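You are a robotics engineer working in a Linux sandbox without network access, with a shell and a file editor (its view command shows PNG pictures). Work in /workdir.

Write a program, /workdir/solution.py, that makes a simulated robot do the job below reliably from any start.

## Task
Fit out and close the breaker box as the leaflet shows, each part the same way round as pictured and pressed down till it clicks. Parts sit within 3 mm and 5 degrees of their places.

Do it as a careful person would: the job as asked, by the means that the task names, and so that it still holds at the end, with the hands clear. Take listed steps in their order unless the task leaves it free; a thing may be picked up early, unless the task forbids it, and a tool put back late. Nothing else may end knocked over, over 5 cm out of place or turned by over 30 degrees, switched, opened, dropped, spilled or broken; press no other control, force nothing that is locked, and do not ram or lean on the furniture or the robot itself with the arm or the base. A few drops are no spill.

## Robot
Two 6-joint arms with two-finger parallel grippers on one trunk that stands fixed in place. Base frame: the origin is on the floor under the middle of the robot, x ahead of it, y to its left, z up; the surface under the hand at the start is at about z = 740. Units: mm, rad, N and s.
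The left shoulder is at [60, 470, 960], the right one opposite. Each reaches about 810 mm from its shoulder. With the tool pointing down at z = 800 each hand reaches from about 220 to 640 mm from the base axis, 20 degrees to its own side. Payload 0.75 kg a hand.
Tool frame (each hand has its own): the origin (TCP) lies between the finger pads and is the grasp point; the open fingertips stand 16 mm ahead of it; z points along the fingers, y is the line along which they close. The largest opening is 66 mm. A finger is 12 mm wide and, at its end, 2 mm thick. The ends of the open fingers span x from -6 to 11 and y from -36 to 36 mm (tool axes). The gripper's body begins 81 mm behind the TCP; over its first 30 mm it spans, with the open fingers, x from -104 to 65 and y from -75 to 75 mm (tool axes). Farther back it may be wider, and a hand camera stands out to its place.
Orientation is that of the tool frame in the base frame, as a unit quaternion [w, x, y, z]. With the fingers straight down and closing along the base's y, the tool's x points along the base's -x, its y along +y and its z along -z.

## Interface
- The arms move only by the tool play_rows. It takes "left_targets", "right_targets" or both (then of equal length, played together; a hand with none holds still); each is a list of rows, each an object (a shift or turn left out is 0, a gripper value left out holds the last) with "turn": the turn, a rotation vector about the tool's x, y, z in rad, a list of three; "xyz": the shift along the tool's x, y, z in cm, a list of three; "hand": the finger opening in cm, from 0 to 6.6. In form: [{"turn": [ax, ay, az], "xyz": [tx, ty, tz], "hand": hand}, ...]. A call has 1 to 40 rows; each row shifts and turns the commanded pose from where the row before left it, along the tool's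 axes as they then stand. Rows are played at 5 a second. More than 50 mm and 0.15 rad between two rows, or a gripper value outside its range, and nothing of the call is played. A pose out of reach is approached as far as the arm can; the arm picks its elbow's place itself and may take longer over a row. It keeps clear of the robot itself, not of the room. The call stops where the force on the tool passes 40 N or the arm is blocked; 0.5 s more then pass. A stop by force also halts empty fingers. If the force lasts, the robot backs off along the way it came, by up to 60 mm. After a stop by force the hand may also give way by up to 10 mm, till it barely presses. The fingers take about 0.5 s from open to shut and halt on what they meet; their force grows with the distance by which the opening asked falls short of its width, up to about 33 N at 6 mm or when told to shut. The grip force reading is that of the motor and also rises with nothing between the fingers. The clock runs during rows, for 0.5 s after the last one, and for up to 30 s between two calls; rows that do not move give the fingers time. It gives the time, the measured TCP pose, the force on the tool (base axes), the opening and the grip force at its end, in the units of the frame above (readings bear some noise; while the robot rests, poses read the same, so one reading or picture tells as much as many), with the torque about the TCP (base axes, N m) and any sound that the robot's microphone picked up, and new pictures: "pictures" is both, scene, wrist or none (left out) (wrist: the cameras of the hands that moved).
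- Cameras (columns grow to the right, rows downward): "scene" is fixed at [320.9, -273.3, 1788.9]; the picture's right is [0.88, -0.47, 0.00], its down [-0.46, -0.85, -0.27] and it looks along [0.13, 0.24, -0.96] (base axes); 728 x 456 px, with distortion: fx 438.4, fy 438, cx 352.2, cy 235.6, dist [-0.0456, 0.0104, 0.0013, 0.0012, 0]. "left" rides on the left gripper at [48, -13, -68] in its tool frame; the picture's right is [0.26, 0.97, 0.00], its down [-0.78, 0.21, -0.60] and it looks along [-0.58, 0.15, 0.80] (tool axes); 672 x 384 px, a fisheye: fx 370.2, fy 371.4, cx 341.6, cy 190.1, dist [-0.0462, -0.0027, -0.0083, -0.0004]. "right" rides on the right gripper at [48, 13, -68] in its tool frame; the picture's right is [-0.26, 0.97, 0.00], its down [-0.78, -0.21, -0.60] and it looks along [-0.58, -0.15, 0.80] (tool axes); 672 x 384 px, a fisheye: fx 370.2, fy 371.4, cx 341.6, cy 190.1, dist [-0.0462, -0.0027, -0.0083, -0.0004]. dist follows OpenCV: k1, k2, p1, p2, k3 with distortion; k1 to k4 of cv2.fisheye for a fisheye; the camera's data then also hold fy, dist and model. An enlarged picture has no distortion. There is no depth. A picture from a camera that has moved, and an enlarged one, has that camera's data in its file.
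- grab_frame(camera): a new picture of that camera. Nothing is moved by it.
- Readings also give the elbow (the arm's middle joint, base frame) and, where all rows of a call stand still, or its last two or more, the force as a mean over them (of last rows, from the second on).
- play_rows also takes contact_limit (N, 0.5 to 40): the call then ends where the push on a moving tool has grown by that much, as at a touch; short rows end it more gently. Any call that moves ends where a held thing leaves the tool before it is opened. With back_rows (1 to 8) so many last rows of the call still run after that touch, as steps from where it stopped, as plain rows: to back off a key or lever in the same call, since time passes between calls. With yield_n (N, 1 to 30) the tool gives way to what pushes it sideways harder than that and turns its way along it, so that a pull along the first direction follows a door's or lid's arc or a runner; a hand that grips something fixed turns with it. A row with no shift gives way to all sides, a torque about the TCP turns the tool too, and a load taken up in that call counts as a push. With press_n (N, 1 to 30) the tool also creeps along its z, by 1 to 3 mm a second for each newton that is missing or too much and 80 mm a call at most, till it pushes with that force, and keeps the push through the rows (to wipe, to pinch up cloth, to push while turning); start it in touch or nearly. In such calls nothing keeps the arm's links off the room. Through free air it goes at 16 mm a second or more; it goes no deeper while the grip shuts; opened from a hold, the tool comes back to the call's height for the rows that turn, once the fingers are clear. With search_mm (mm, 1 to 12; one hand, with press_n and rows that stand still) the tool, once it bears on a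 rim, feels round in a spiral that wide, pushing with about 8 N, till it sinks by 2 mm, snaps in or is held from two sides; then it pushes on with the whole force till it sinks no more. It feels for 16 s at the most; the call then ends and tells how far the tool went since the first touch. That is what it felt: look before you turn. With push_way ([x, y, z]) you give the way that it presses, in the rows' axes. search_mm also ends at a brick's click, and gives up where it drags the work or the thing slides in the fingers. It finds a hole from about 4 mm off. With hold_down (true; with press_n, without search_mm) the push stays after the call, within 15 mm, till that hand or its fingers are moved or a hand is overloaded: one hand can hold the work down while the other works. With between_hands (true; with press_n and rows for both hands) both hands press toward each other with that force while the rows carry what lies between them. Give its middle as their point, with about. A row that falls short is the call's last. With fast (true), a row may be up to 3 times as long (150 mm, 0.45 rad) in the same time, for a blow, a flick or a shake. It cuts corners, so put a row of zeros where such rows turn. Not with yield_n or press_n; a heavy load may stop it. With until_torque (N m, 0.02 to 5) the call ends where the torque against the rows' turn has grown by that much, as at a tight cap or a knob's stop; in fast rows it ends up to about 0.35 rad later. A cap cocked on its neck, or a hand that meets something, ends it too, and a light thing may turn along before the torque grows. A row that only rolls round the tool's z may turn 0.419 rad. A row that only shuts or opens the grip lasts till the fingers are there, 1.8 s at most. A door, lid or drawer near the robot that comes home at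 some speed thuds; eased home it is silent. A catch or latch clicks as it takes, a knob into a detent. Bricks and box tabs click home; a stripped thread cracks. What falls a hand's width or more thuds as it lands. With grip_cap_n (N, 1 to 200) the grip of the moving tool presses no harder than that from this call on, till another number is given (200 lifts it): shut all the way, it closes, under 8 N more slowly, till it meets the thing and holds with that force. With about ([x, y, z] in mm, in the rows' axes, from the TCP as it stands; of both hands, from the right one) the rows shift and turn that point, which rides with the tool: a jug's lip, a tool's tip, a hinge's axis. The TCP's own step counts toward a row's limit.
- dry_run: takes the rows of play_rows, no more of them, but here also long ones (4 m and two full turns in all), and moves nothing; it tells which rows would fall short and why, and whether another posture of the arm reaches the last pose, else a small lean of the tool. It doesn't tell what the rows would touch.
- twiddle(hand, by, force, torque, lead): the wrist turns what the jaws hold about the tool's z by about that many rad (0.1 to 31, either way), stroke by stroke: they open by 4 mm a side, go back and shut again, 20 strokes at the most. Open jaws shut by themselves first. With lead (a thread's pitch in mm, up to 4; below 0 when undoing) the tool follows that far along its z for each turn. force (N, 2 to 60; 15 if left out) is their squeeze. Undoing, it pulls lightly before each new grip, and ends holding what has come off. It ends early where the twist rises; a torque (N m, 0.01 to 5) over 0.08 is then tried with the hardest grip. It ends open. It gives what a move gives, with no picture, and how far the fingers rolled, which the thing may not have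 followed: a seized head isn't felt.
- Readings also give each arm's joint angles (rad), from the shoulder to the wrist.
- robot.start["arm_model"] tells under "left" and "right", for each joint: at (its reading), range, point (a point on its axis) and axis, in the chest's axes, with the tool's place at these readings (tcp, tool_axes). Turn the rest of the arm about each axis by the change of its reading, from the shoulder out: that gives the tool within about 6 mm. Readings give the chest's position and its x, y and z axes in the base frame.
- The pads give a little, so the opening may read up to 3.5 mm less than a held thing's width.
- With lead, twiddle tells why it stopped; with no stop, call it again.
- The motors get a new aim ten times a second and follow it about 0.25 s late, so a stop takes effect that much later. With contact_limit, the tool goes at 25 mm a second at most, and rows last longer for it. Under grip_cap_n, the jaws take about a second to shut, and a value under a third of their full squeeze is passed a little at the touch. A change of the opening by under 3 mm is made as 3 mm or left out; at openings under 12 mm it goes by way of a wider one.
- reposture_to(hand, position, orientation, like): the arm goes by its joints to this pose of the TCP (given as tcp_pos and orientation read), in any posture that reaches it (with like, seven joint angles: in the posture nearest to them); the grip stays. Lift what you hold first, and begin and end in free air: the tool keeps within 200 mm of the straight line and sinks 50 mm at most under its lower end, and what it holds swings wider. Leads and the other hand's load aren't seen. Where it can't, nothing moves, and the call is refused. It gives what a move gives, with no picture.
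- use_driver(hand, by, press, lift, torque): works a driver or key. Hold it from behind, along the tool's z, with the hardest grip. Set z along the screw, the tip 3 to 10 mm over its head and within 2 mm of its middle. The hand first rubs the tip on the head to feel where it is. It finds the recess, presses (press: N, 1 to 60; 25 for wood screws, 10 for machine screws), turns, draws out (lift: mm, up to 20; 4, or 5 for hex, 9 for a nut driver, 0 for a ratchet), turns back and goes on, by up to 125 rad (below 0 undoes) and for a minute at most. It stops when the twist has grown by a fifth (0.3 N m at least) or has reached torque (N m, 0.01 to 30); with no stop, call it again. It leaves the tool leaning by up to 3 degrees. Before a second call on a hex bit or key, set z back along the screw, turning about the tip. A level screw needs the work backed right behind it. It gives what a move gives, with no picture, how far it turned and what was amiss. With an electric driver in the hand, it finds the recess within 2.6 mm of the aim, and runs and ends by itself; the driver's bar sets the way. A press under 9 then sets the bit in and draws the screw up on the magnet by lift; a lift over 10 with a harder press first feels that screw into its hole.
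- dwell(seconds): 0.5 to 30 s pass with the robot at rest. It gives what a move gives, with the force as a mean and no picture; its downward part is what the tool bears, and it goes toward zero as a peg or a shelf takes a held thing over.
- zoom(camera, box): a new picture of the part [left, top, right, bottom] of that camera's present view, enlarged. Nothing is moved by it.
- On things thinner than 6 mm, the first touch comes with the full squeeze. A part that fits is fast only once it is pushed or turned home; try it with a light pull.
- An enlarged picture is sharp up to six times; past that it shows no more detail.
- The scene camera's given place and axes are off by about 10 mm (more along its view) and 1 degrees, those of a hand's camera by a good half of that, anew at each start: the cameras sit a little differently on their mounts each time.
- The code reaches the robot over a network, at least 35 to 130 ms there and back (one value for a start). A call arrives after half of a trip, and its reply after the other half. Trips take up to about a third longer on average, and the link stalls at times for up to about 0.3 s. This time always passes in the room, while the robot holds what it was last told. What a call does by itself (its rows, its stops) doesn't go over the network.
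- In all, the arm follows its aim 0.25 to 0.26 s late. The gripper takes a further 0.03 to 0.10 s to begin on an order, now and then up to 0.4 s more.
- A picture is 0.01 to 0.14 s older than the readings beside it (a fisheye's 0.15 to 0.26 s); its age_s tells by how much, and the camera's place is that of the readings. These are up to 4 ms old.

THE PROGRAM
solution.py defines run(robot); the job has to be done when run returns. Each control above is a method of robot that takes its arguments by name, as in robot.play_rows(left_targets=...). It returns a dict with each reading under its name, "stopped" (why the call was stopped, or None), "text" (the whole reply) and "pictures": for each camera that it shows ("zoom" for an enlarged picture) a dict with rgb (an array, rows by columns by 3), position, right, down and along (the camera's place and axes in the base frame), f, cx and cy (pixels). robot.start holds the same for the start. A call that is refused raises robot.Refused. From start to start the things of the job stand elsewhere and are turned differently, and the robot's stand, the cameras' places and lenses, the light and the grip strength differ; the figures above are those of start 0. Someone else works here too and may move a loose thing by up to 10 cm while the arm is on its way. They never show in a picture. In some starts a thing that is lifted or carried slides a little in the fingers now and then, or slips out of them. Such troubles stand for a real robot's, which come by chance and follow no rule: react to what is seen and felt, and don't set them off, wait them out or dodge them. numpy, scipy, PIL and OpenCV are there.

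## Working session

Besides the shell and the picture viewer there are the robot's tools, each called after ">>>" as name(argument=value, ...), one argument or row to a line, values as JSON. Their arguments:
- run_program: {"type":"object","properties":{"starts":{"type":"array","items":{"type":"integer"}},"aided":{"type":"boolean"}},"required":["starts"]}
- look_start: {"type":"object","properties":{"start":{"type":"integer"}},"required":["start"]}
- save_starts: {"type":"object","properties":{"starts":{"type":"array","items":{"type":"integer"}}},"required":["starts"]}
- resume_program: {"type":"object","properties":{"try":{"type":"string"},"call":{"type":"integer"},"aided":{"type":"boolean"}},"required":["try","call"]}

Start 0 reads:
t: 0.0
left_tcp_pos: [282.7, 57.1, 1076.2]
left_orientation: [-0.004, 0.003, 1.0, 0.008]
left_contact_force: [0.2, 0.1, -0.1]
left_moment: [-0.03, -0.03, -0.02]
left_gripper_width: 66.0
left_grasp_force: 0.0
left_joint angles: [1.075, 0.436, 0.0, 0.902, 0.002, 1.822, 1.07]
left_elbow: [146.0, 311.0, 1207.0]
right_tcp_pos: [322.4, -143.1, 1052.0]
right_orientation: [-0.005, 0.002, 1.0, -0.005]
right_contact_force: [0.3, 0.1, 0.7]
right_moment: [0.01, -0.03, -0.07]
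right_gripper_width: 66.0
right_grasp_force: 0.1
right_joint angles: [0.894, 0.216, 0.0, 1.316, 0.002, 1.625, 0.897]
right_elbow: [137.1, -374.9, 1239.9]
chest position: [-0.1, -0.1, 959.9]
chest axes: [[1.0, 0.0, 0.0], [0.0, 1.0, 0.0], [0.0, 0.0, 1.0]]
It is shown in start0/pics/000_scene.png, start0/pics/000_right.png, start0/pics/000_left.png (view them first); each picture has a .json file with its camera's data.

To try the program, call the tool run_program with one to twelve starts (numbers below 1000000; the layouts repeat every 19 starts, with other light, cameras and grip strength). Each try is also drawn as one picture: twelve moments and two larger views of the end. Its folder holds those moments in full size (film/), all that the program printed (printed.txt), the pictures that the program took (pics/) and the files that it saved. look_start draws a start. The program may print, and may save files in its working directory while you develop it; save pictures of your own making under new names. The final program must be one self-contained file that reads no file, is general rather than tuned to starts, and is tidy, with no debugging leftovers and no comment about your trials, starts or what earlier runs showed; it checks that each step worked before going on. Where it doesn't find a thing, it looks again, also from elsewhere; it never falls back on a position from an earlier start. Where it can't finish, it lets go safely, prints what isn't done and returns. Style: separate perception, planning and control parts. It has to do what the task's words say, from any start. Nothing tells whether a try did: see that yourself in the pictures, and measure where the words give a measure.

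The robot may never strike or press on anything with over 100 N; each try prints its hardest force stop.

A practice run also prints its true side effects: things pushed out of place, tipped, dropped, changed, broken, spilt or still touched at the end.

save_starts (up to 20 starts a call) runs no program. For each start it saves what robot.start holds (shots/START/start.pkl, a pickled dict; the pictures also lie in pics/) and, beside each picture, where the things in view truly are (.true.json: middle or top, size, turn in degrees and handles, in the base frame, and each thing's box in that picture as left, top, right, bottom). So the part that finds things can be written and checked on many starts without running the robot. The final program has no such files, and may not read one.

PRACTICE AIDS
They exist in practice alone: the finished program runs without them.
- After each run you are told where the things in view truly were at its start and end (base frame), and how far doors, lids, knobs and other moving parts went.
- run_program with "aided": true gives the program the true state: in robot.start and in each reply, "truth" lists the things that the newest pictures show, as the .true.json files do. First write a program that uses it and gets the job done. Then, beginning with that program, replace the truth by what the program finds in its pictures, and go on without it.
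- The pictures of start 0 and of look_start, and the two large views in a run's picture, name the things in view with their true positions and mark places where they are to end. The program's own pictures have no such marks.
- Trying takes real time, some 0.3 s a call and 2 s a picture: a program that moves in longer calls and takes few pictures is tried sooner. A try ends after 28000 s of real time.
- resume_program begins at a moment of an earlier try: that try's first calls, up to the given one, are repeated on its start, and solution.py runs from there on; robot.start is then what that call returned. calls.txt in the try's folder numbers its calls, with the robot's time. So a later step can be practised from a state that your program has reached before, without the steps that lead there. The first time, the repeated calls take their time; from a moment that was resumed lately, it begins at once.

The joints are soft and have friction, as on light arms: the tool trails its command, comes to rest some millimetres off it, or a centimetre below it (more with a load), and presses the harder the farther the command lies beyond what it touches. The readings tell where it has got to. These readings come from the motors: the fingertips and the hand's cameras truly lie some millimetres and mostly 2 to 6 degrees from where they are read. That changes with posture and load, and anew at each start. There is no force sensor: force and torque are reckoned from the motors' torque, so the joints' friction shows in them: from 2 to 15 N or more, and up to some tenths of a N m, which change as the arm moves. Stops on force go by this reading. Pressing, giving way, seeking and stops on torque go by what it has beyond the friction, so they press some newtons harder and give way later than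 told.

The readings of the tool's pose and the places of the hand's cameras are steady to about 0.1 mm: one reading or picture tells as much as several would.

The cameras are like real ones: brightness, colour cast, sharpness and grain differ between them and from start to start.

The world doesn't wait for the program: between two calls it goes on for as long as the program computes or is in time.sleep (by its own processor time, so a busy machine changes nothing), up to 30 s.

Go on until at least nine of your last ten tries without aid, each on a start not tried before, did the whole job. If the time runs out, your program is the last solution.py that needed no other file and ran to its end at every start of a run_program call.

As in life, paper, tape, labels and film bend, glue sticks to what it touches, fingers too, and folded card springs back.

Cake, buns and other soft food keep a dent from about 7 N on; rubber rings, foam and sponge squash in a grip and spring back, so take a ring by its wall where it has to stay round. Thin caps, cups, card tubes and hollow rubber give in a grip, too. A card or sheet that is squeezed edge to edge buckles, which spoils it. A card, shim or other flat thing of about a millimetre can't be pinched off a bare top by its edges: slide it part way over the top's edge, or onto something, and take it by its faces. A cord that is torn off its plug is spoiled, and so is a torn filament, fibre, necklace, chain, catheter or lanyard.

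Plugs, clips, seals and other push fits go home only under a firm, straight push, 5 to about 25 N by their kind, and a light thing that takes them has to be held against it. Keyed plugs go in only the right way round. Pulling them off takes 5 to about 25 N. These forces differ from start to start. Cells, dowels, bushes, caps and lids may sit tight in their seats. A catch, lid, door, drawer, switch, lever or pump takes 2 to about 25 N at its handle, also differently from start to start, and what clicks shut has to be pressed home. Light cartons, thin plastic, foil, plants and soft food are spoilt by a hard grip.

```bash
cd /workdir; ls -laR . | head -50; cat start0/pics/*.json; nproc; free -g; python3 -c "import cv2, scipy, numpy; print(cv2.__version__, scipy.__version__, numpy.__version__)"
```

```text
.:
total 16
drwxr-xr-x  4 agent agent 4096 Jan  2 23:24 .
drwxr-xr-x 22 root  root  4096 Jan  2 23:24 ..
drwxr-xr-x  2 agent agent 4096 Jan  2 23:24 pics
drwxr-xr-x  3 agent agent 4096 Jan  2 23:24 start0

./pics:
total 8
drwxr-xr-x 2 agent agent 4096 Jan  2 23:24 .
drwxr-xr-x 4 agent agent 4096 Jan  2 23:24 ..

./start0:
total 12
drwxr-xr-x 3 agent agent 4096 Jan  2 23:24 .
drwxr-xr-x 4 agent agent 4096 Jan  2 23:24 ..
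drwxr-xr-x 2 agent agent 4096 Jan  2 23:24 pics

./start0/pics:
total 1288
drwxr-xr-x 2 agent agent   4096 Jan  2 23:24 .
drwxr-xr-x 3 agent agent   4096 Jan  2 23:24 ..
-rw-r--r-- 1 agent agent    273 Jan  1  1970 000_left.json
-rw-r--r-- 1 agent agent 375384 Jan  1  1970 000_left.png
-rw-r--r-- 1 agent agent    276 Jan  1  1970 000_right.json
-rw-r--r-- 1 agent agent 402747 Jan  1  1970 000_right.png
-rw-r--r-- 1 agent agent    275 Jan  1  1970 000_scene.json
-rw-r--r-- 1 agent agent 514421 Jan  1  1970 000_scene.png
{"position": [236.0, 42.5, 1144.7], "right": [-0.2512, 0.9678, 0.0155], "down": [0.782, 0.1935, 0.5925], "along": [0.5704, 0.1611, -0.8055], "f": 370.2, "cx": 341.6, "cy": 190.1, "fy": 371.4, "dist": [-0.0462, -0.0027, -0.0083, -0.0004], "model": "fisheye", "age_s": 0.233}{"position": [275.2, -129.5, 1120.1], "right": [0.2589, 0.9658, -0.015], "down": [0.7809, -0.2002, 0.5917], "along": [0.5685, -0.1648, -0.806], "f": 370.2, "cx": 341.6, "cy": 190.1, "fy": 371.4, "dist": [-0.0462, -0.0027, -0.0083, -0.0004], "model": "fisheye", "age_s": 0.186}{"position": [320.9, -273.3, 1788.9], "right": [0.8802, -0.4747, 0.0], "down": [-0.4574, -0.8481, -0.2672], "along": [0.1269, 0.2352, -0.9636], "f": 438.4, "cx": 352.2, "cy": 235.6, "fy": 438.0, "dist": [-0.0456, 0.0104, 0.0013, 0.0012, 0], "model": "radial", "age_s": 0.023}2
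               total        used        free      shared  buff/cache   available
Mem:               3           0           3           0           0           3
Swap:              0           0           0
4.12.0 1.16.1 2.3.5
```

View /workdir/start0/pics/000_scene.png

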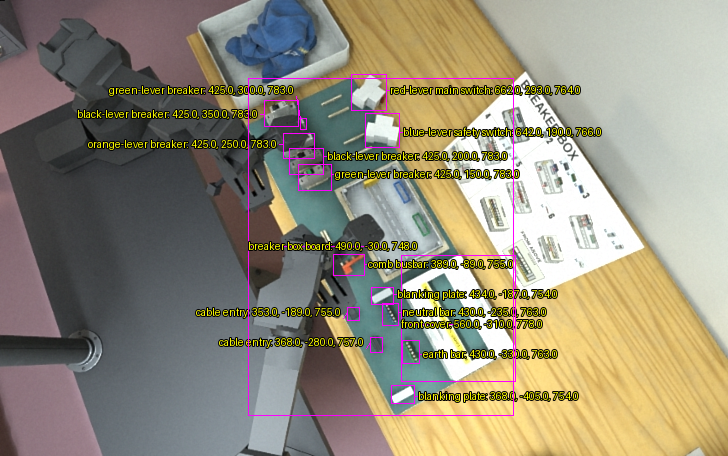

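View /workdir/start0/pics/000_right.png

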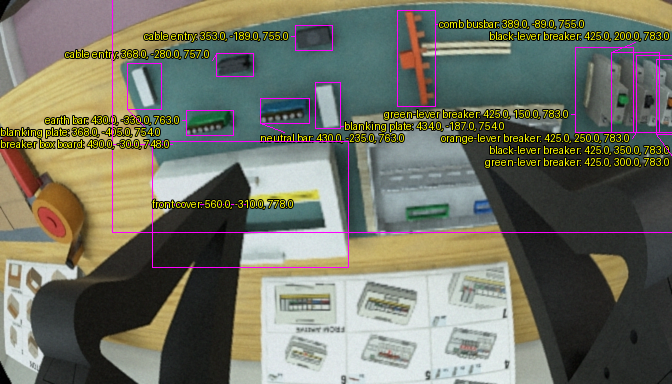

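View /workdir/start0/pics/000_left.png

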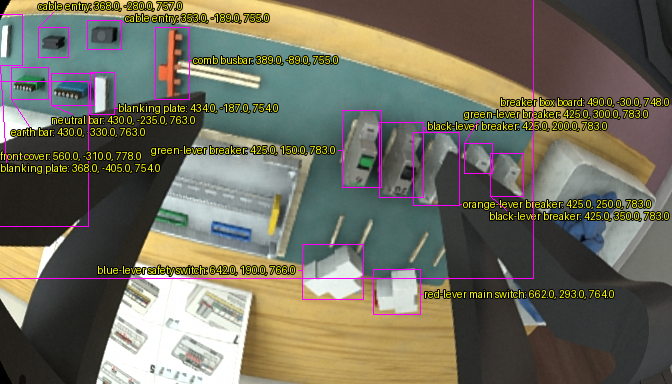

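>>> save_starts(
  starts=[0,1,2,3,4,5,6,7,8,9,10,11,12,13,14,15,16,17,18],
)

```text
shots/0: start.pkl, pics/000_scene.true.json, pics/000_right.true.json, pics/000_left.true.json
shots/1: start.pkl, pics/000_scene.true.json, pics/000_right.true.json, pics/000_left.true.json
shots/2: start.pkl, pics/000_scene.true.json, pics/000_right.true.json, pics/000_left.true.json
shots/3: start.pkl, pics/000_scene.true.json, pics/000_right.true.json, pics/000_left.true.json
shots/4: start.pkl, pics/000_scene.true.json, pics/000_right.true.json, pics/000_left.true.json
shots/5: start.pkl, pics/000_scene.true.json, pics/000_right.true.json, pics/000_left.true.json
shots/6: start.pkl, pics/000_scene.true.json, pics/000_right.true.json, pics/000_left.true.json
shots/7: start.pkl, pics/000_scene.true.json, pics/000_right.true.json, pics/000_left.true.json
shots/8: start.pkl, pics/000_scene.true.json, pics/000_right.true.json, pics/000_left.true.json
shots/9: start.pkl, pics/000_scene.true.json, pics/000_right.true.json, pics/000_left.true.json
shots/10: start.pkl, pics/000_scene.true.json, pics/000_right.true.json, pics/000_left.true.json
shots/11: start.pkl, pics/000_scene.true.json, pics/000_right.true.json, pics/000_left.true.json
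shots/12: start.pkl, pics/000_scene.true.json, pics/000_right.true.json, pics/000_left.true.json
shots/13: start.pkl, pics/000_scene.true.json, pics/000_right.true.json, pics/000_left.true.json
shots/14: start.pkl, pics/000_scene.true.json, pics/000_right.true.json, pics/000_left.true.json
shots/15: start.pkl, pics/000_scene.true.json, pics/000_right.true.json, pics/000_left.true.json
shots/16: start.pkl, pics/000_scene.true.json, pics/000_right.true.json, pics/000_left.true.json
shots/17: start.pkl, pics/000_scene.true.json, pics/000_right.true.json, pics/000_left.true.json
shots/18: start.pkl, pics/000_scene.true.json, pics/000_right.true.json, pics/000_left.true.json
```

```bash
cd /workdir; ls shots/0 shots/0/pics; cat shots/0/pics/000_scene.true.json; echo; python3 -c "
import pickle
d=pickle.load(open('shots/0/start.pkl','rb'))
for k,v in d.items():
    if k=='pictures':
        for c,p in v.items():
            print(c,{a:(b if a!='rgb' else b.shape) for a,b in p.items()})
    else: print(k,v)
"
```

```text
shots/0:
pics
start.pkl

shots/0/pics:
000_left.json
000_left.png
000_left.true.json
000_right.json
000_right.png
000_right.true.json
000_scene.json
000_scene.png
000_scene.true.json
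{"time_s": 0.0, "things": [{"name": "neutral bar", "centre": [430.0, -235.0, 763.0], "size": [52.0, 12.0, 30.0], "yaw": -90.0, "tilt": 0, "foot_top_z": [748.0, 778.0], "box": [382, 303, 398, 325]}, {"name": "earth bar", "centre": [430.0, -330.0, 763.0], "size": [52.0, 12.0, 30.0], "yaw": -90.0, "tilt": 0, "foot_top_z": [748.0, 778.0], "box": [402, 340, 419, 363]}, {"name": "cable entry", "centre": [353.0, -189.0, 755.0], "size": [34.0, 14.0, 18.0], "yaw": -87.0, "tilt": 90, "foot_top_z": [748.0, 762.0], "box": [347, 307, 359, 320]}, {"name": "cable entry", "centre": [368.0, -280.0, 757.0], "size": [34.0, 14.0, 18.0], "yaw": -90.0, "tilt": 0, "foot_top_z": [748.0, 766.0], "box": [370, 337, 382, 352]}, {"name": "red-lever main switch", "centre": [662.0, 293.0, 764.0], "size": [36.0, 82.0, 71.0], "yaw": 0.0, "tilt": 94, "foot_top_z": [737.0, 790.0], "box": [351, 74, 386, 110]}, {"name": "blue-lever safety switch", "centre": [642.0, 190.0, 766.0], "size": [36.0, 82.0, 71.0], "yaw": 5.0, "tilt": 90, "foot_top_z": [748.0, 784.0], "box": [365, 113, 399, 147]}, {"name": "orange-lever breaker", "centre": [425.0, 250.0, 783.0], "size": [18.0, 82.0, 71.0], "yaw": -90.0, "tilt": 0, "foot_top_z": [748.0, 819.0], "box": [283, 133, 314, 158]}, {"name": "black-lever breaker", "centre": [425.0, 350.0, 783.0], "size": [18.0, 82.0, 71.0], "yaw": -90.0, "tilt": 0, "foot_top_z": [748.0, 819.0], "box": [264, 100, 298, 126]}, {"name": "black-lever breaker", "centre": [425.0, 200.0, 783.0], "size": [18.0, 82.0, 71.0], "yaw": -90.0, "tilt": 0, "foot_top_z": [748.0, 819.0], "box": [289, 148, 323, 174]}, {"name": "green-lever breaker", "centre": [425.0, 300.0, 783.0], "size": [18.0, 82.0, 71.0], "yaw": -90.0, "tilt": 0, "foot_top_z": [748.0, 819.0], "box": [300, 118, 306, 129]}, {"name": "green-lever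 breaker", "centre": [425.0, 150.0, 783.0], "size": [18.0, 82.0, 71.0], "yaw": -90.0, "tilt": 0, "foot_top_z": [748.0, 819.0], "box": [298, 164, 331, 190]}, {"name": "comb busbar", "centre": [389.0, -89.0, 755.0], "size": [106.0, 13.0, 29.0], "yaw": 6.0, "tilt": 91, "foot_top_z": [747.0, 764.0], "box": [333, 254, 364, 275]}, {"name": "front cover", "centre": [560.0, -310.0, 778.0], "size": [240.0, 156.0, 60.0], "yaw": -90.0, "tilt": 0, "foot_top_z": [748.0, 808.0], "box": [401, 255, 515, 381]}, {"name": "blanking plate", "centre": [434.0, -187.0, 754.0], "size": [18.0, 50.0, 12.0], "yaw": 91.0, "tilt": 0, "foot_top_z": [748.0, 760.0], "box": [371, 287, 393, 304]}, {"name": "blanking plate", "centre": [368.0, -405.0, 754.0], "size": [18.0, 50.0, 12.0], "yaw": -90.0, "tilt": 0, "foot_top_z": [748.0, 760.0], "box": [391, 385, 414, 403]}, {"name": "breaker box board", "centre": [490.0, -30.0, 748.0], "size": [820.0, 320.0, 16.0], "yaw": -90.0, "tilt": 0, "foot_top_z": [740.0, 756.0], "box": [248, 78, 513, 415]}]}
stopped None
text t: 0.0
left_tcp_pos: [282.7, 57.1, 1076.2]
left_orientation: [-0.004, 0.003, 1.0, 0.008]
left_contact_force: [0.2, 0.1, -0.1]
left_moment: [-0.03, -0.03, -0.02]
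left_gripper_width: 66.0
left_grasp_force: 0.0
left_joint angles: [1.075, 0.436, 0.0, 0.902, 0.002, 1.822, 1.07]
left_elbow: [146.0, 311.0, 1207.0]
right_tcp_pos: [322.4, -143.1, 1052.0]
right_orientation: [-0.005, 0.002, 1.0, -0.005]
right_contact_force: [0.3, 0.1, 0.7]
right_moment: [0.01, -0.03, -0.07]
right_gripper_width: 66.0
right_grasp_force: 0.1
right_joint angles: [0.894, 0.216, 0.0, 1.316, 0.002, 1.625, 0.897]
right_elbow: [137.1, -374.9, 1239.9]
chest position: [-0.1, -0.1, 959.9]
chest axes: [[1.0, 0.0, 0.0], [0.0, 1.0, 0.0], [0.0, 0.0, 1.0]]
t 0.0
left_tcp_pos [282.7, 57.1, 1076.2]
left_orientation [-0.004, 0.003, 1.0, 0.008]
left_contact_force [0.2, 0.1, -0.1]
left_moment [-0.03, -0.03, -0.02]
left_gripper_width 66.0
left_grasp_force 0.0
left_joint angles [1.075, 0.436, 0.0, 0.902, 0.002, 1.822, 1.07]
left_elbow [146.0, 311.0, 1207.0]
right_tcp_pos [322.4, -143.1, 1052.0]
right_orientation [-0.005, 0.002, 1.0, -0.005]
right_contact_force [0.3, 0.1, 0.7]
right_moment [0.01, -0.03, -0.07]
right_gripper_width 66.0
right_grasp_force 0.1
right_joint angles [0.894, 0.216, 0.0, 1.316, 0.002, 1.625, 0.897]
right_elbow [137.1, -374.9, 1239.9]
chest position [-0.1, -0.1, 959.9]
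chest axes [[1.0, 0.0, 0.0], [0.0, 1.0, 0.0], [0.0, 0.0, 1.0]]
scene {'position': array([ 320.9, -273.3, 1788.9]), 'right': array([ 0.8802, -0.4747,  0.    ]), 'down': array([-0.4574, -0.8481, -0.2672]), 'along': array([ 0.1269,  0.2352, -0.9636]), 'f': 438.4, 'cx': 352.2, 'cy': 235.6, 'fy': 438.0, 'dist': array([-0.0456,  0.0104,  0.0013,  0.0012,  0.    ]), 'model': 'radial', 'age_s': 0.023, 'rgb': (456, 728, 3)}
right {'position': array([ 275.2, -129.5, 1120.1]), 'right': array([ 0.2589,  0.9658, -0.015 ]), 'down': array([ 0.7809, -0.2002,  0.5917]), 'along': array([ 0.5685, -0.1648, -0.806 ]), 'f': 370.2, 'cx': 341.6, 'cy': 190.1, 'fy': 371.4, 'dist': array([-0.0462, -0.0027, -0.0083, -0.0004]), 'model': 'fisheye', 'age_s': 0.186, 'rgb': (384, 672, 3)}
left {'position': array([ 236. ,   42.5, 1144.7]), 'right': array([-0.2512,  0.9678,  0.0155]), 'down': array([0.782 , 0.1935, 0.5925]), 'along': array([ 0.5704,  0.1611, -0.8055]), 'f': 370.2, 'cx': 341.6, 'cy': 190.1, 'fy': 371.4, 'dist': array([-0.0462, -0.0027, -0.0083, -0.0004]), 'model': 'fisheye', 'age_s': 0.233, 'rgb': (384, 672, 3)}
arm_model {'left': {'at': [1.07565, 0.43633, 0.0, 0.90146, 0.0014, 1.82195, 1.06989], 'range': [[-3.05433, 3.05433], [-1.81514, 1.22173], [0.0, 0.0], [0.03491, 3.10669], [-3.05433, 3.05433], [-1.8326, 2.19911], [-3.05433, 3.05433]], 'point': [[60.0, 470.0, -48.0], [60.0, 470.0, 0.0], [60.0, 470.0, 0.0], [145.9, 311.0, 246.7], [238.3, 139.7, 292.9], [284.6, 54.1, 316.0], [283.5, 55.7, 211.3]], 'axis': [[0.0, 0.0, -1.0], [0.8799, 0.4751, 0.0], [0.0, 0.0, 0.0], [0.8799, 0.4751, 0.0], [-0.4623, 0.8561, -0.2309], [0.8801, 0.4748, -0.0013], [0.0099, -0.0154, 0.9998]], 'slides': [False, False, False, False, False, False, False], 'tcp': [282.7, 57.2, 116.3], 'tool_axes': [[-0.9999, 0.0053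, 0.0091], [0.0054, 0.9999, 0.0154], [-0.0091, 0.0154, -0.9998]]}, 'right': {'at': [0.89396, 0.2159, 0.0, 1.3165, 0.00192, 1.62455, 0.89658], 'range': [[-3.05433, 3.05433], [-1.81514, 1.22173], [0.0, 0.0], [0.03491, 3.10669], [-3.05433, 3.05433], [-1.8326, 2.19911], [-3.05433, 3.05433]], 'point': [[60.0, -470.0, -48.1], [60.0, -470.0, 0.0], [60.0, -470.0, 0.0], [136.7, -374.6, 280.3], [261.8, -218.8, 288.0], [324.4, -140.9, 291.8], [323.3, -142.0, 187.1]], 'axis': [[0.0, 0.0, 1.0], [-0.7796, 0.6263, 0.0], [0.0, 0.0, 0.0], [-0.7796, 0.6263, 0.0], [0.6259, 0.779, 0.0385], [-0.7796, 0.6263, 0.0019], [-0.0111, -0.0108, -0.9999]], 'slides': [False, False, False, False, False, False, False], 'tcp': [322.3, -143.0, 92.1], 'tool_axes': [[-0.9999, 0.0033, 0.0102], [0.0032, 0.9999, -0.0108], [-0.0103, -0.0108, -0.9999]]}}
```

View /workdir/shots/0/pics/000_scene.png

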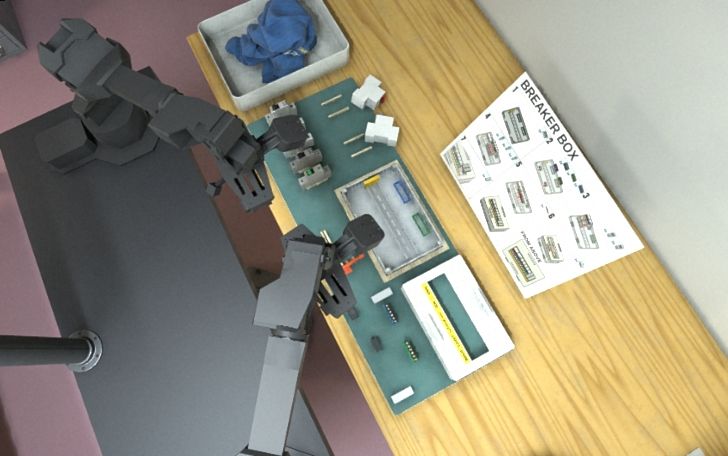

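```bash
cd /workdir; mkdir -p tmp; python3 -c "
import json,pickle
for s in range(19):
    d=pickle.load(open(f'shots/{s}/start.pkl','rb'))
    th={}
    print('---',s,d['left_tcp_pos'],d['right_tcp_pos'],d['chest position'],d['pictures']['scene']['position'], d['pictures']['scene']['rgb'].shape,d['pictures']['scene']['f'],d['pictures']['left']['rgb'].shape,d['pictures']['left']['f'],d['pictures']['left']['model'], d['arm_model']['left']['point'][1], d['arm_model']['right']['point'][1])
    for c in ['scene','left','right']:
        for t in json.load(open(f'shots/{s}/pics/000_{c}.true.json'))['things']:
            th[(t['name'],tuple(t['centre']))]=t
    if s<7:
      for t in th.values(): print('  ',t['name'],t['centre'],t['size'],t['yaw'],t['tilt'],{k:v for k,v in t.items() if k not in('name','centre','size','yaw','tilt','box','foot_top_z')})
"
python3 -c "
from PIL import Image
for k in range(5):
    im=Image.new('RGB',(728*2,456*2))
    for i in range(4):
        s=k*4+i
        if s<19: im.paste(Image.open(f'shots/{s}/pics/000_scene.png'),(728*(i%2),456*(i//2)))
    im.save(f'tmp/sc{k}.png')
"
```

```text
--- 0 [282.7, 57.1, 1076.2] [322.4, -143.1, 1052.0] [-0.1, -0.1, 959.9] [ 320.9 -273.3 1788.9] (456, 728, 3) 438.4 (384, 672, 3) 370.2 fisheye [60.0, 470.0, 0.0] [60.0, -470.0, 0.0]
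   neutral bar [430.0, -235.0, 763.0] [52.0, 12.0, 30.0] -90.0 0 {}
   earth bar [430.0, -330.0, 763.0] [52.0, 12.0, 30.0] -90.0 0 {}
   cable entry [353.0, -189.0, 755.0] [34.0, 14.0, 18.0] -87.0 90 {}
   cable entry [368.0, -280.0, 757.0] [34.0, 14.0, 18.0] -90.0 0 {}
   red-lever main switch [662.0, 293.0, 764.0] [36.0, 82.0, 71.0] 0.0 94 {}
   blue-lever safety switch [642.0, 190.0, 766.0] [36.0, 82.0, 71.0] 5.0 90 {}
   orange-lever breaker [425.0, 250.0, 783.0] [18.0, 82.0, 71.0] -90.0 0 {}
   black-lever breaker [425.0, 350.0, 783.0] [18.0, 82.0, 71.0] -90.0 0 {}
   black-lever breaker [425.0, 200.0, 783.0] [18.0, 82.0, 71.0] -90.0 0 {}
   green-lever breaker [425.0, 300.0, 783.0] [18.0, 82.0, 71.0] -90.0 0 {}
   green-lever breaker [425.0, 150.0, 783.0] [18.0, 82.0, 71.0] -90.0 0 {}
   comb busbar [389.0, -89.0, 755.0] [106.0, 13.0, 29.0] 6.0 91 {}
   front cover [560.0, -310.0, 778.0] [240.0, 156.0, 60.0] -90.0 0 {}
   blanking plate [434.0, -187.0, 754.0] [18.0, 50.0, 12.0] 91.0 0 {}
   blanking plate [368.0, -405.0, 754.0] [18.0, 50.0, 12.0] -90.0 0 {}
   breaker box board [490.0, -30.0, 748.0] [820.0, 320.0, 16.0] -90.0 0 {}
--- 1 [266.7, 110.3, 1080.3] [340.6, -89.9, 1025.6] [-0.0, -0.0, 960.0] [ 285.9 -102.7 1817. ] (456, 728, 3) 525.3 (384, 672, 3) 370.2 fisheye [60.0, 470.0, 0.0] [60.0, -470.0, 0.0]
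   neutral bar [480.0, -185.0, 763.0] [52.0, 12.0, 30.0] -90.0 0 {}
   earth bar [480.0, -280.0, 763.0] [52.0, 12.0, 30.0] -90.0 0 {}
   cable entry [418.0, -165.0, 757.0] [34.0, 14.0, 18.0] -90.0 0 {}
   cable entry [375.0, -41.0, 753.0] [34.0, 14.0, 18.0] -163.0 96 {}
   red-lever main switch [615.0, 365.0, 783.0] [36.0, 82.0, 71.0] -90.0 0 {}
   blue-lever safety switch [667.0, 286.0, 766.0] [36.0, 82.0, 71.0] 29.0 90 {}
   orange-lever breaker [475.0, 300.0, 783.0] [18.0, 82.0, 71.0] -90.0 0 {}
   black-lever breaker [475.0, 400.0, 783.0] [18.0, 82.0, 71.0] -90.0 0 {}
   black-lever breaker [475.0, 250.0, 783.0] [18.0, 82.0, 71.0] -90.0 0 {}
   green-lever breaker [475.0, 350.0, 783.0] [18.0, 82.0, 71.0] -90.0 0 {}
   green-lever breaker [475.0, 200.0, 783.0] [18.0, 82.0, 71.0] -90.0 0 {}
   comb busbar [428.0, 20.0, 763.0] [106.0, 13.0, 29.0] -90.0 0 {}
   front cover [610.0, -260.0, 778.0] [240.0, 156.0, 60.0] -90.0 0 {}
   blanking plate [367.0, -291.0, 746.0] [18.0, 50.0, 12.0] 173.0 0 {}
   blanking plate [401.0, -365.0, 754.0] [18.0, 50.0, 12.0] 41.0 0 {}
   breaker box board [540.0, 20.0, 748.0] [820.0, 320.0, 16.0] -90.0 0 {}
--- 2 [341.9, 83.5, 1032.3] [262.1, -119.4, 1076.0] [0.1, 0.0, 960.1] [ 241.1  -31.  1817.7] (456, 728, 3) 438.1 (384, 672, 3) 370.2 fisheye [60.0, 470.0, 0.0] [60.0, -470.0, 0.0]
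   neutral bar [331.0, -188.0, 754.0] [52.0, 12.0, 30.0] -26.0 90 {}
   earth bar [380.0, -330.0, 763.0] [52.0, 12.0, 30.0] -90.0 0 {}
   cable entry [343.0, -301.0, 755.0] [34.0, 14.0, 18.0] 138.0 90 {}
   cable entry [286.0, -302.0, 755.0] [34.0, 14.0, 18.0] 13.0 90 {}
   red-lever main switch [515.0, 315.0, 783.0] [36.0, 82.0, 71.0] -90.0 0 {}
   blue-lever safety switch [612.0, 195.0, 764.0] [36.0, 82.0, 71.0] 0.0 95 {}
   orange-lever breaker [375.0, 250.0, 783.0] [18.0, 82.0, 71.0] -90.0 0 {}
   black-lever breaker [375.0, 350.0, 783.0] [18.0, 82.0, 71.0] -90.0 0 {}
   black-lever breaker [375.0, 200.0, 783.0] [18.0, 82.0, 71.0] -90.0 0 {}
   green-lever breaker [375.0, 300.0, 783.0] [18.0, 82.0, 71.0] -90.0 0 {}
   green-lever breaker [375.0, 150.0, 783.0] [18.0, 82.0, 71.0] -90.0 0 {}
   comb busbar [328.0, -30.0, 763.0] [106.0, 13.0, 29.0] -90.0 0 {}
   front cover [510.0, -310.0, 778.0] [240.0, 156.0, 60.0] -90.0 0 {}
   blanking plate [318.0, -355.0, 754.0] [18.0, 50.0, 12.0] -90.0 0 {}
   blanking plate [349.0, -422.0, 754.0] [18.0, 50.0, 12.0] -172.0 0 {}
   breaker box board [440.0, -30.0, 748.0] [820.0, 320.0, 16.0] -90.0 0 {}
--- 3 [333.6, 115.5, 1014.7] [323.6, -138.7, 1032.3] [-0.0, -0.2, 959.9] [ 328.5  153.4 1798.5] (456, 728, 3) 481.9 (384, 672, 3) 370.2 fisheye [60.0, 470.0, 0.0] [60.0, -470.0, 0.0]
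   neutral bar [321.0, -77.0, 750.0] [52.0, 12.0, 30.0] -88.0 115 {}
   earth bar [430.0, -330.0, 763.0] [52.0, 12.0, 30.0] -90.0 0 {}
   cable entry [368.0, -215.0, 757.0] [34.0, 14.0, 18.0] -90.0 0 {}
   cable entry [424.0, -183.0, 755.0] [34.0, 14.0, 18.0] 176.0 90 {}
   red-lever main switch [660.0, 320.0, 764.0] [36.0, 82.0, 71.0] 0.0 89 {}
   blue-lever safety switch [667.0, 135.0, 763.0] [36.0, 82.0, 71.0] 0.0 92 {}
   orange-lever breaker [425.0, 250.0, 783.0] [18.0, 82.0, 71.0] -90.0 0 {}
   black-lever breaker [425.0, 350.0, 783.0] [18.0, 82.0, 71.0] -90.0 0 {}
   black-lever breaker [425.0, 200.0, 783.0] [18.0, 82.0, 71.0] -90.0 0 {}
   green-lever breaker [425.0, 300.0, 783.0] [18.0, 82.0, 71.0] -90.0 0 {}
   green-lever breaker [425.0, 150.0, 783.0] [18.0, 82.0, 71.0] -90.0 0 {}
   comb busbar [378.0, -30.0, 763.0] [106.0, 13.0, 29.0] -90.0 0 {}
   front cover [560.0, -310.0, 778.0] [240.0, 156.0, 60.0] -90.0 0 {}
   blanking plate [368.0, -355.0, 754.0] [18.0, 50.0, 12.0] -90.0 0 {}
   blanking plate [428.0, -417.0, 754.0] [18.0, 50.0, 12.0] -123.0 0 {}
   breaker box board [490.0, -30.0, 748.0] [820.0, 320.0, 16.0] -90.0 0 {}
--- 4 [324.3, 139.6, 1051.0] [327.3, -130.7, 1025.2] [0.0, 0.1, 960.1] [  38.3  357.2 2134.5] (456, 728, 3) 602.6 (384, 672, 3) 370.2 fisheye [60.0, 470.0, 0.0] [60.0, -470.0, 0.0]
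   neutral bar [380.0, -135.0, 763.0] [52.0, 12.0, 30.0] -90.0 0 {}
   earth bar [380.0, -230.0, 763.0] [52.0, 12.0, 30.0] -90.0 0 {}
   cable entry [318.0, -115.0, 757.0] [34.0, 14.0, 18.0] -90.0 0 {}
   cable entry [318.0, -180.0, 757.0] [34.0, 14.0, 18.0] -90.0 0 {}
   red-lever main switch [589.0, 411.0, 766.0] [36.0, 82.0, 71.0] -14.0 90 {}
   blue-lever safety switch [580.0, 299.0, 766.0] [36.0, 82.0, 71.0] 47.0 90 {}
   orange-lever breaker [375.0, 350.0, 783.0] [18.0, 82.0, 71.0] -90.0 0 {}
   black-lever breaker [375.0, 450.0, 783.0] [18.0, 82.0, 71.0] -90.0 0 {}
   black-lever breaker [375.0, 300.0, 783.0] [18.0, 82.0, 71.0] -90.0 0 {}
   green-lever breaker [375.0, 400.0, 783.0] [18.0, 82.0, 71.0] -90.0 0 {}
   green-lever breaker [375.0, 250.0, 783.0] [18.0, 82.0, 71.0] -90.0 0 {}
   comb busbar [328.0, 70.0, 763.0] [106.0, 13.0, 29.0] -90.0 0 {}
   front cover [567.0, -268.0, 776.0] [240.0, 156.0, 60.0] -95.0 3 {}
   blanking plate [318.0, -255.0, 754.0] [18.0, 50.0, 12.0] -90.0 0 {}
   blanking plate [289.0, -330.0, 754.0] [18.0, 50.0, 12.0] -15.0 0 {}
   breaker box board [440.0, 70.0, 748.0] [820.0, 320.0, 16.0] -90.0 0 {}
--- 5 [266.2, 114.5, 1067.7] [336.9, -104.2, 1030.4] [-0.0, -0.1, 960.0] [ 354.6 -248.3 1783. ] (456, 728, 3) 438.8 (384, 672, 3) 370.2 fisheye [60.0, 470.0, 0.0] [60.0, -470.0, 0.0]
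   neutral bar [480.0, -185.0, 763.0] [52.0, 12.0, 30.0] -90.0 0 {}
   earth bar [491.0, -258.0, 754.0] [52.0, 12.0, 30.0] -167.0 90 {}
   cable entry [418.0, -165.0, 757.0] [34.0, 14.0, 18.0] -90.0 0 {}
   cable entry [368.0, -146.0, 752.0] [34.0, 14.0, 18.0] 56.0 76 {}
   red-lever main switch [615.0, 365.0, 783.0] [36.0, 82.0, 71.0] -90.0 0 {}
   blue-lever safety switch [712.0, 250.0, 764.0] [36.0, 82.0, 71.0] 5.0 79 {}
   orange-lever breaker [475.0, 300.0, 783.0] [18.0, 82.0, 71.0] -90.0 0 {}
   black-lever breaker [475.0, 400.0, 783.0] [18.0, 82.0, 71.0] -90.0 0 {}
   black-lever breaker [475.0, 250.0, 783.0] [18.0, 82.0, 71.0] -90.0 0 {}
   green-lever breaker [475.0, 350.0, 783.0] [18.0, 82.0, 71.0] -90.0 0 {}
   green-lever breaker [475.0, 200.0, 783.0] [18.0, 82.0, 71.0] -90.0 0 {}
   comb busbar [428.0, 20.0, 763.0] [106.0, 13.0, 29.0] -90.0 0 {}
   front cover [610.0, -260.0, 778.0] [240.0, 156.0, 60.0] -90.0 0 {}
   blanking plate [418.0, -305.0, 754.0] [18.0, 50.0, 12.0] -90.0 0 {}
   blanking plate [369.0, -374.0, 751.0] [18.0, 50.0, 12.0] 58.0 14 {}
   breaker box board [540.0, 20.0, 748.0] [820.0, 320.0, 16.0] -90.0 0 {}
--- 6 [304.5, 180.2, 1076.7] [343.1, -77.5, 998.3] [-0.0, -0.0, 959.9] [  10.5  321.5 2096.9] (456, 728, 3) 602.6 (384, 672, 3) 370.2 fisheye [60.0, 470.0, 0.0] [60.0, -470.0, 0.0]
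   neutral bar [380.0, -135.0, 763.0] [52.0, 12.0, 30.0] -90.0 0 {}
   earth bar [380.0, -230.0, 763.0] [52.0, 12.0, 30.0] -90.0 0 {}
   cable entry [318.0, -115.0, 757.0] [34.0, 14.0, 18.0] -90.0 0 {}
   cable entry [318.0, -180.0, 757.0] [34.0, 14.0, 18.0] -90.0 0 {}
   red-lever main switch [515.0, 415.0, 783.0] [36.0, 82.0, 71.0] -90.0 0 {}
   blue-lever safety switch [578.0, 324.0, 766.0] [36.0, 82.0, 71.0] -8.0 90 {}
   orange-lever breaker [375.0, 350.0, 783.0] [18.0, 82.0, 71.0] -90.0 0 {}
   black-lever breaker [375.0, 450.0, 783.0] [18.0, 82.0, 71.0] -90.0 0 {}
   black-lever breaker [375.0, 300.0, 783.0] [18.0, 82.0, 71.0] -90.0 0 {}
   green-lever breaker [375.0, 400.0, 783.0] [18.0, 82.0, 71.0] -90.0 0 {}
   green-lever breaker [375.0, 250.0, 783.0] [18.0, 82.0, 71.0] -90.0 0 {}
   comb busbar [328.0, 70.0, 763.0] [106.0, 13.0, 29.0] -90.0 0 {}
   front cover [510.0, -210.0, 778.0] [240.0, 156.0, 60.0] -90.0 0 {}
   blanking plate [318.0, -255.0, 754.0] [18.0, 50.0, 12.0] -90.0 0 {}
   blanking plate [306.0, -337.0, 754.0] [18.0, 50.0, 12.0] -123.0 0 {}
   breaker box board [440.0, 70.0, 748.0] [820.0, 320.0, 16.0] -90.0 0 {}
--- 7 [343.6, 76.8, 998.3] [332.3, -253.7, 1089.5] [0.0, 0.0, 960.0] [ -45.6 1009.2 2085.9] (456, 728, 3) 602.6 (384, 672, 3) 370.2 fisheye [60.0, 470.0, 0.0] [60.0, -470.0, 0.0]
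--- 8 [384.6, 293.1, 1001.2] [346.9, -58.0, 958.2] [-0.1, 0.1, 960.0] [ 362.2  213.8 1796.9] (456, 728, 3) 433.2 (384, 672, 3) 370.2 fisheye [60.0, 470.0, 0.0] [60.0, -470.0, 0.0]
--- 9 [324.1, 139.7, 1008.4] [263.0, -119.6, 1071.4] [-0.0, 0.0, 960.2] [ 404.8 -191.6 1811.6] (456, 728, 3) 396.6 (384, 672, 3) 370.2 fisheye [60.0, 470.0, 0.0] [60.0, -470.0, 0.0]
--- 10 [325.8, 135.8, 1010.9] [311.0, -165.5, 1084.0] [-0.0, 0.0, 960.1] [ 310.4  262.3 1802.7] (456, 728, 3) 408.5 (384, 672, 3) 370.2 fisheye [60.0, 470.0, 0.0] [60.0, -470.0, 0.0]
--- 11 [367.7, 196.9, 1019.6] [326.7, -132.5, 1020.2] [-0.1, -0.1, 960.0] [ 340.2 -287.5 1756.4] (456, 728, 3) 437.0 (384, 672, 3) 370.2 fisheye [60.0, 470.0, 0.0] [60.0, -470.0, 0.0]
--- 12 [275.2, 89.0, 1074.3] [321.4, -145.8, 1026.5] [0.0, 0.0, 960.0] [ 374.3  156.9 1818.8] (456, 728, 3) 390.2 (384, 672, 3) 370.2 fisheye [60.0, 470.0, 0.0] [60.0, -470.0, 0.0]
--- 13 [430.9, 257.9, 982.3] [327.0, -131.4, 998.4] [0.1, -0.0, 960.0] [ 366.   423.1 1750.8] (456, 728, 3) 468.9 (384, 672, 3) 370.2 fisheye [60.0, 470.0, 0.0] [60.0, -470.0, 0.0]
--- 14 [274.8, 88.0, 1052.8] [366.5, -198.2, 982.8] [0.0, -0.2, 959.9] [ 151.   120.3 1761.6] (456, 728, 3) 404.9 (384, 672, 3) 370.2 fisheye [60.0, 470.0, 0.0] [60.0, -470.0, 0.0]
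--- 15 [405.2, 220.0, 1001.2] [316.2, -157.4, 1075.4] [-0.1, -0.3, 960.0] [  59.8 -400.9 2086.2] (456, 728, 3) 602.6 (384, 672, 3) 370.2 fisheye [60.0, 470.0, 0.0] [60.0, -470.0, 0.0]
--- 16 [314.6, 162.3, 1084.8] [276.5, -83.3, 1081.5] [-0.0, -0.1, 960.0] [ 411.7 -191.3 1766.2] (456, 728, 3) 361.2 (384, 672, 3) 370.2 fisheye [60.0, 470.0, 0.0] [60.0, -470.0, 0.0]
--- 17 [301.8, 184.5, 1085.6] [278.2, -75.3, 1081.0] [-0.1, -0.1, 960.2] [ 280.  -412.2 2057.5] (456, 728, 3) 565.2 (384, 672, 3) 370.2 fisheye [60.0, 470.0, 0.0] [60.0, -470.0, 0.0]
--- 18 [315.5, 159.1, 1049.5] [327.2, -129.7, 1043.5] [-0.1, -0.1, 959.9] [ 279.1  134.4 1810.3] (456, 728, 3) 453.2 (384, 672, 3) 370.2 fisheye [60.0, 470.0, 0.0] [60.0, -470.0, 0.0]
```

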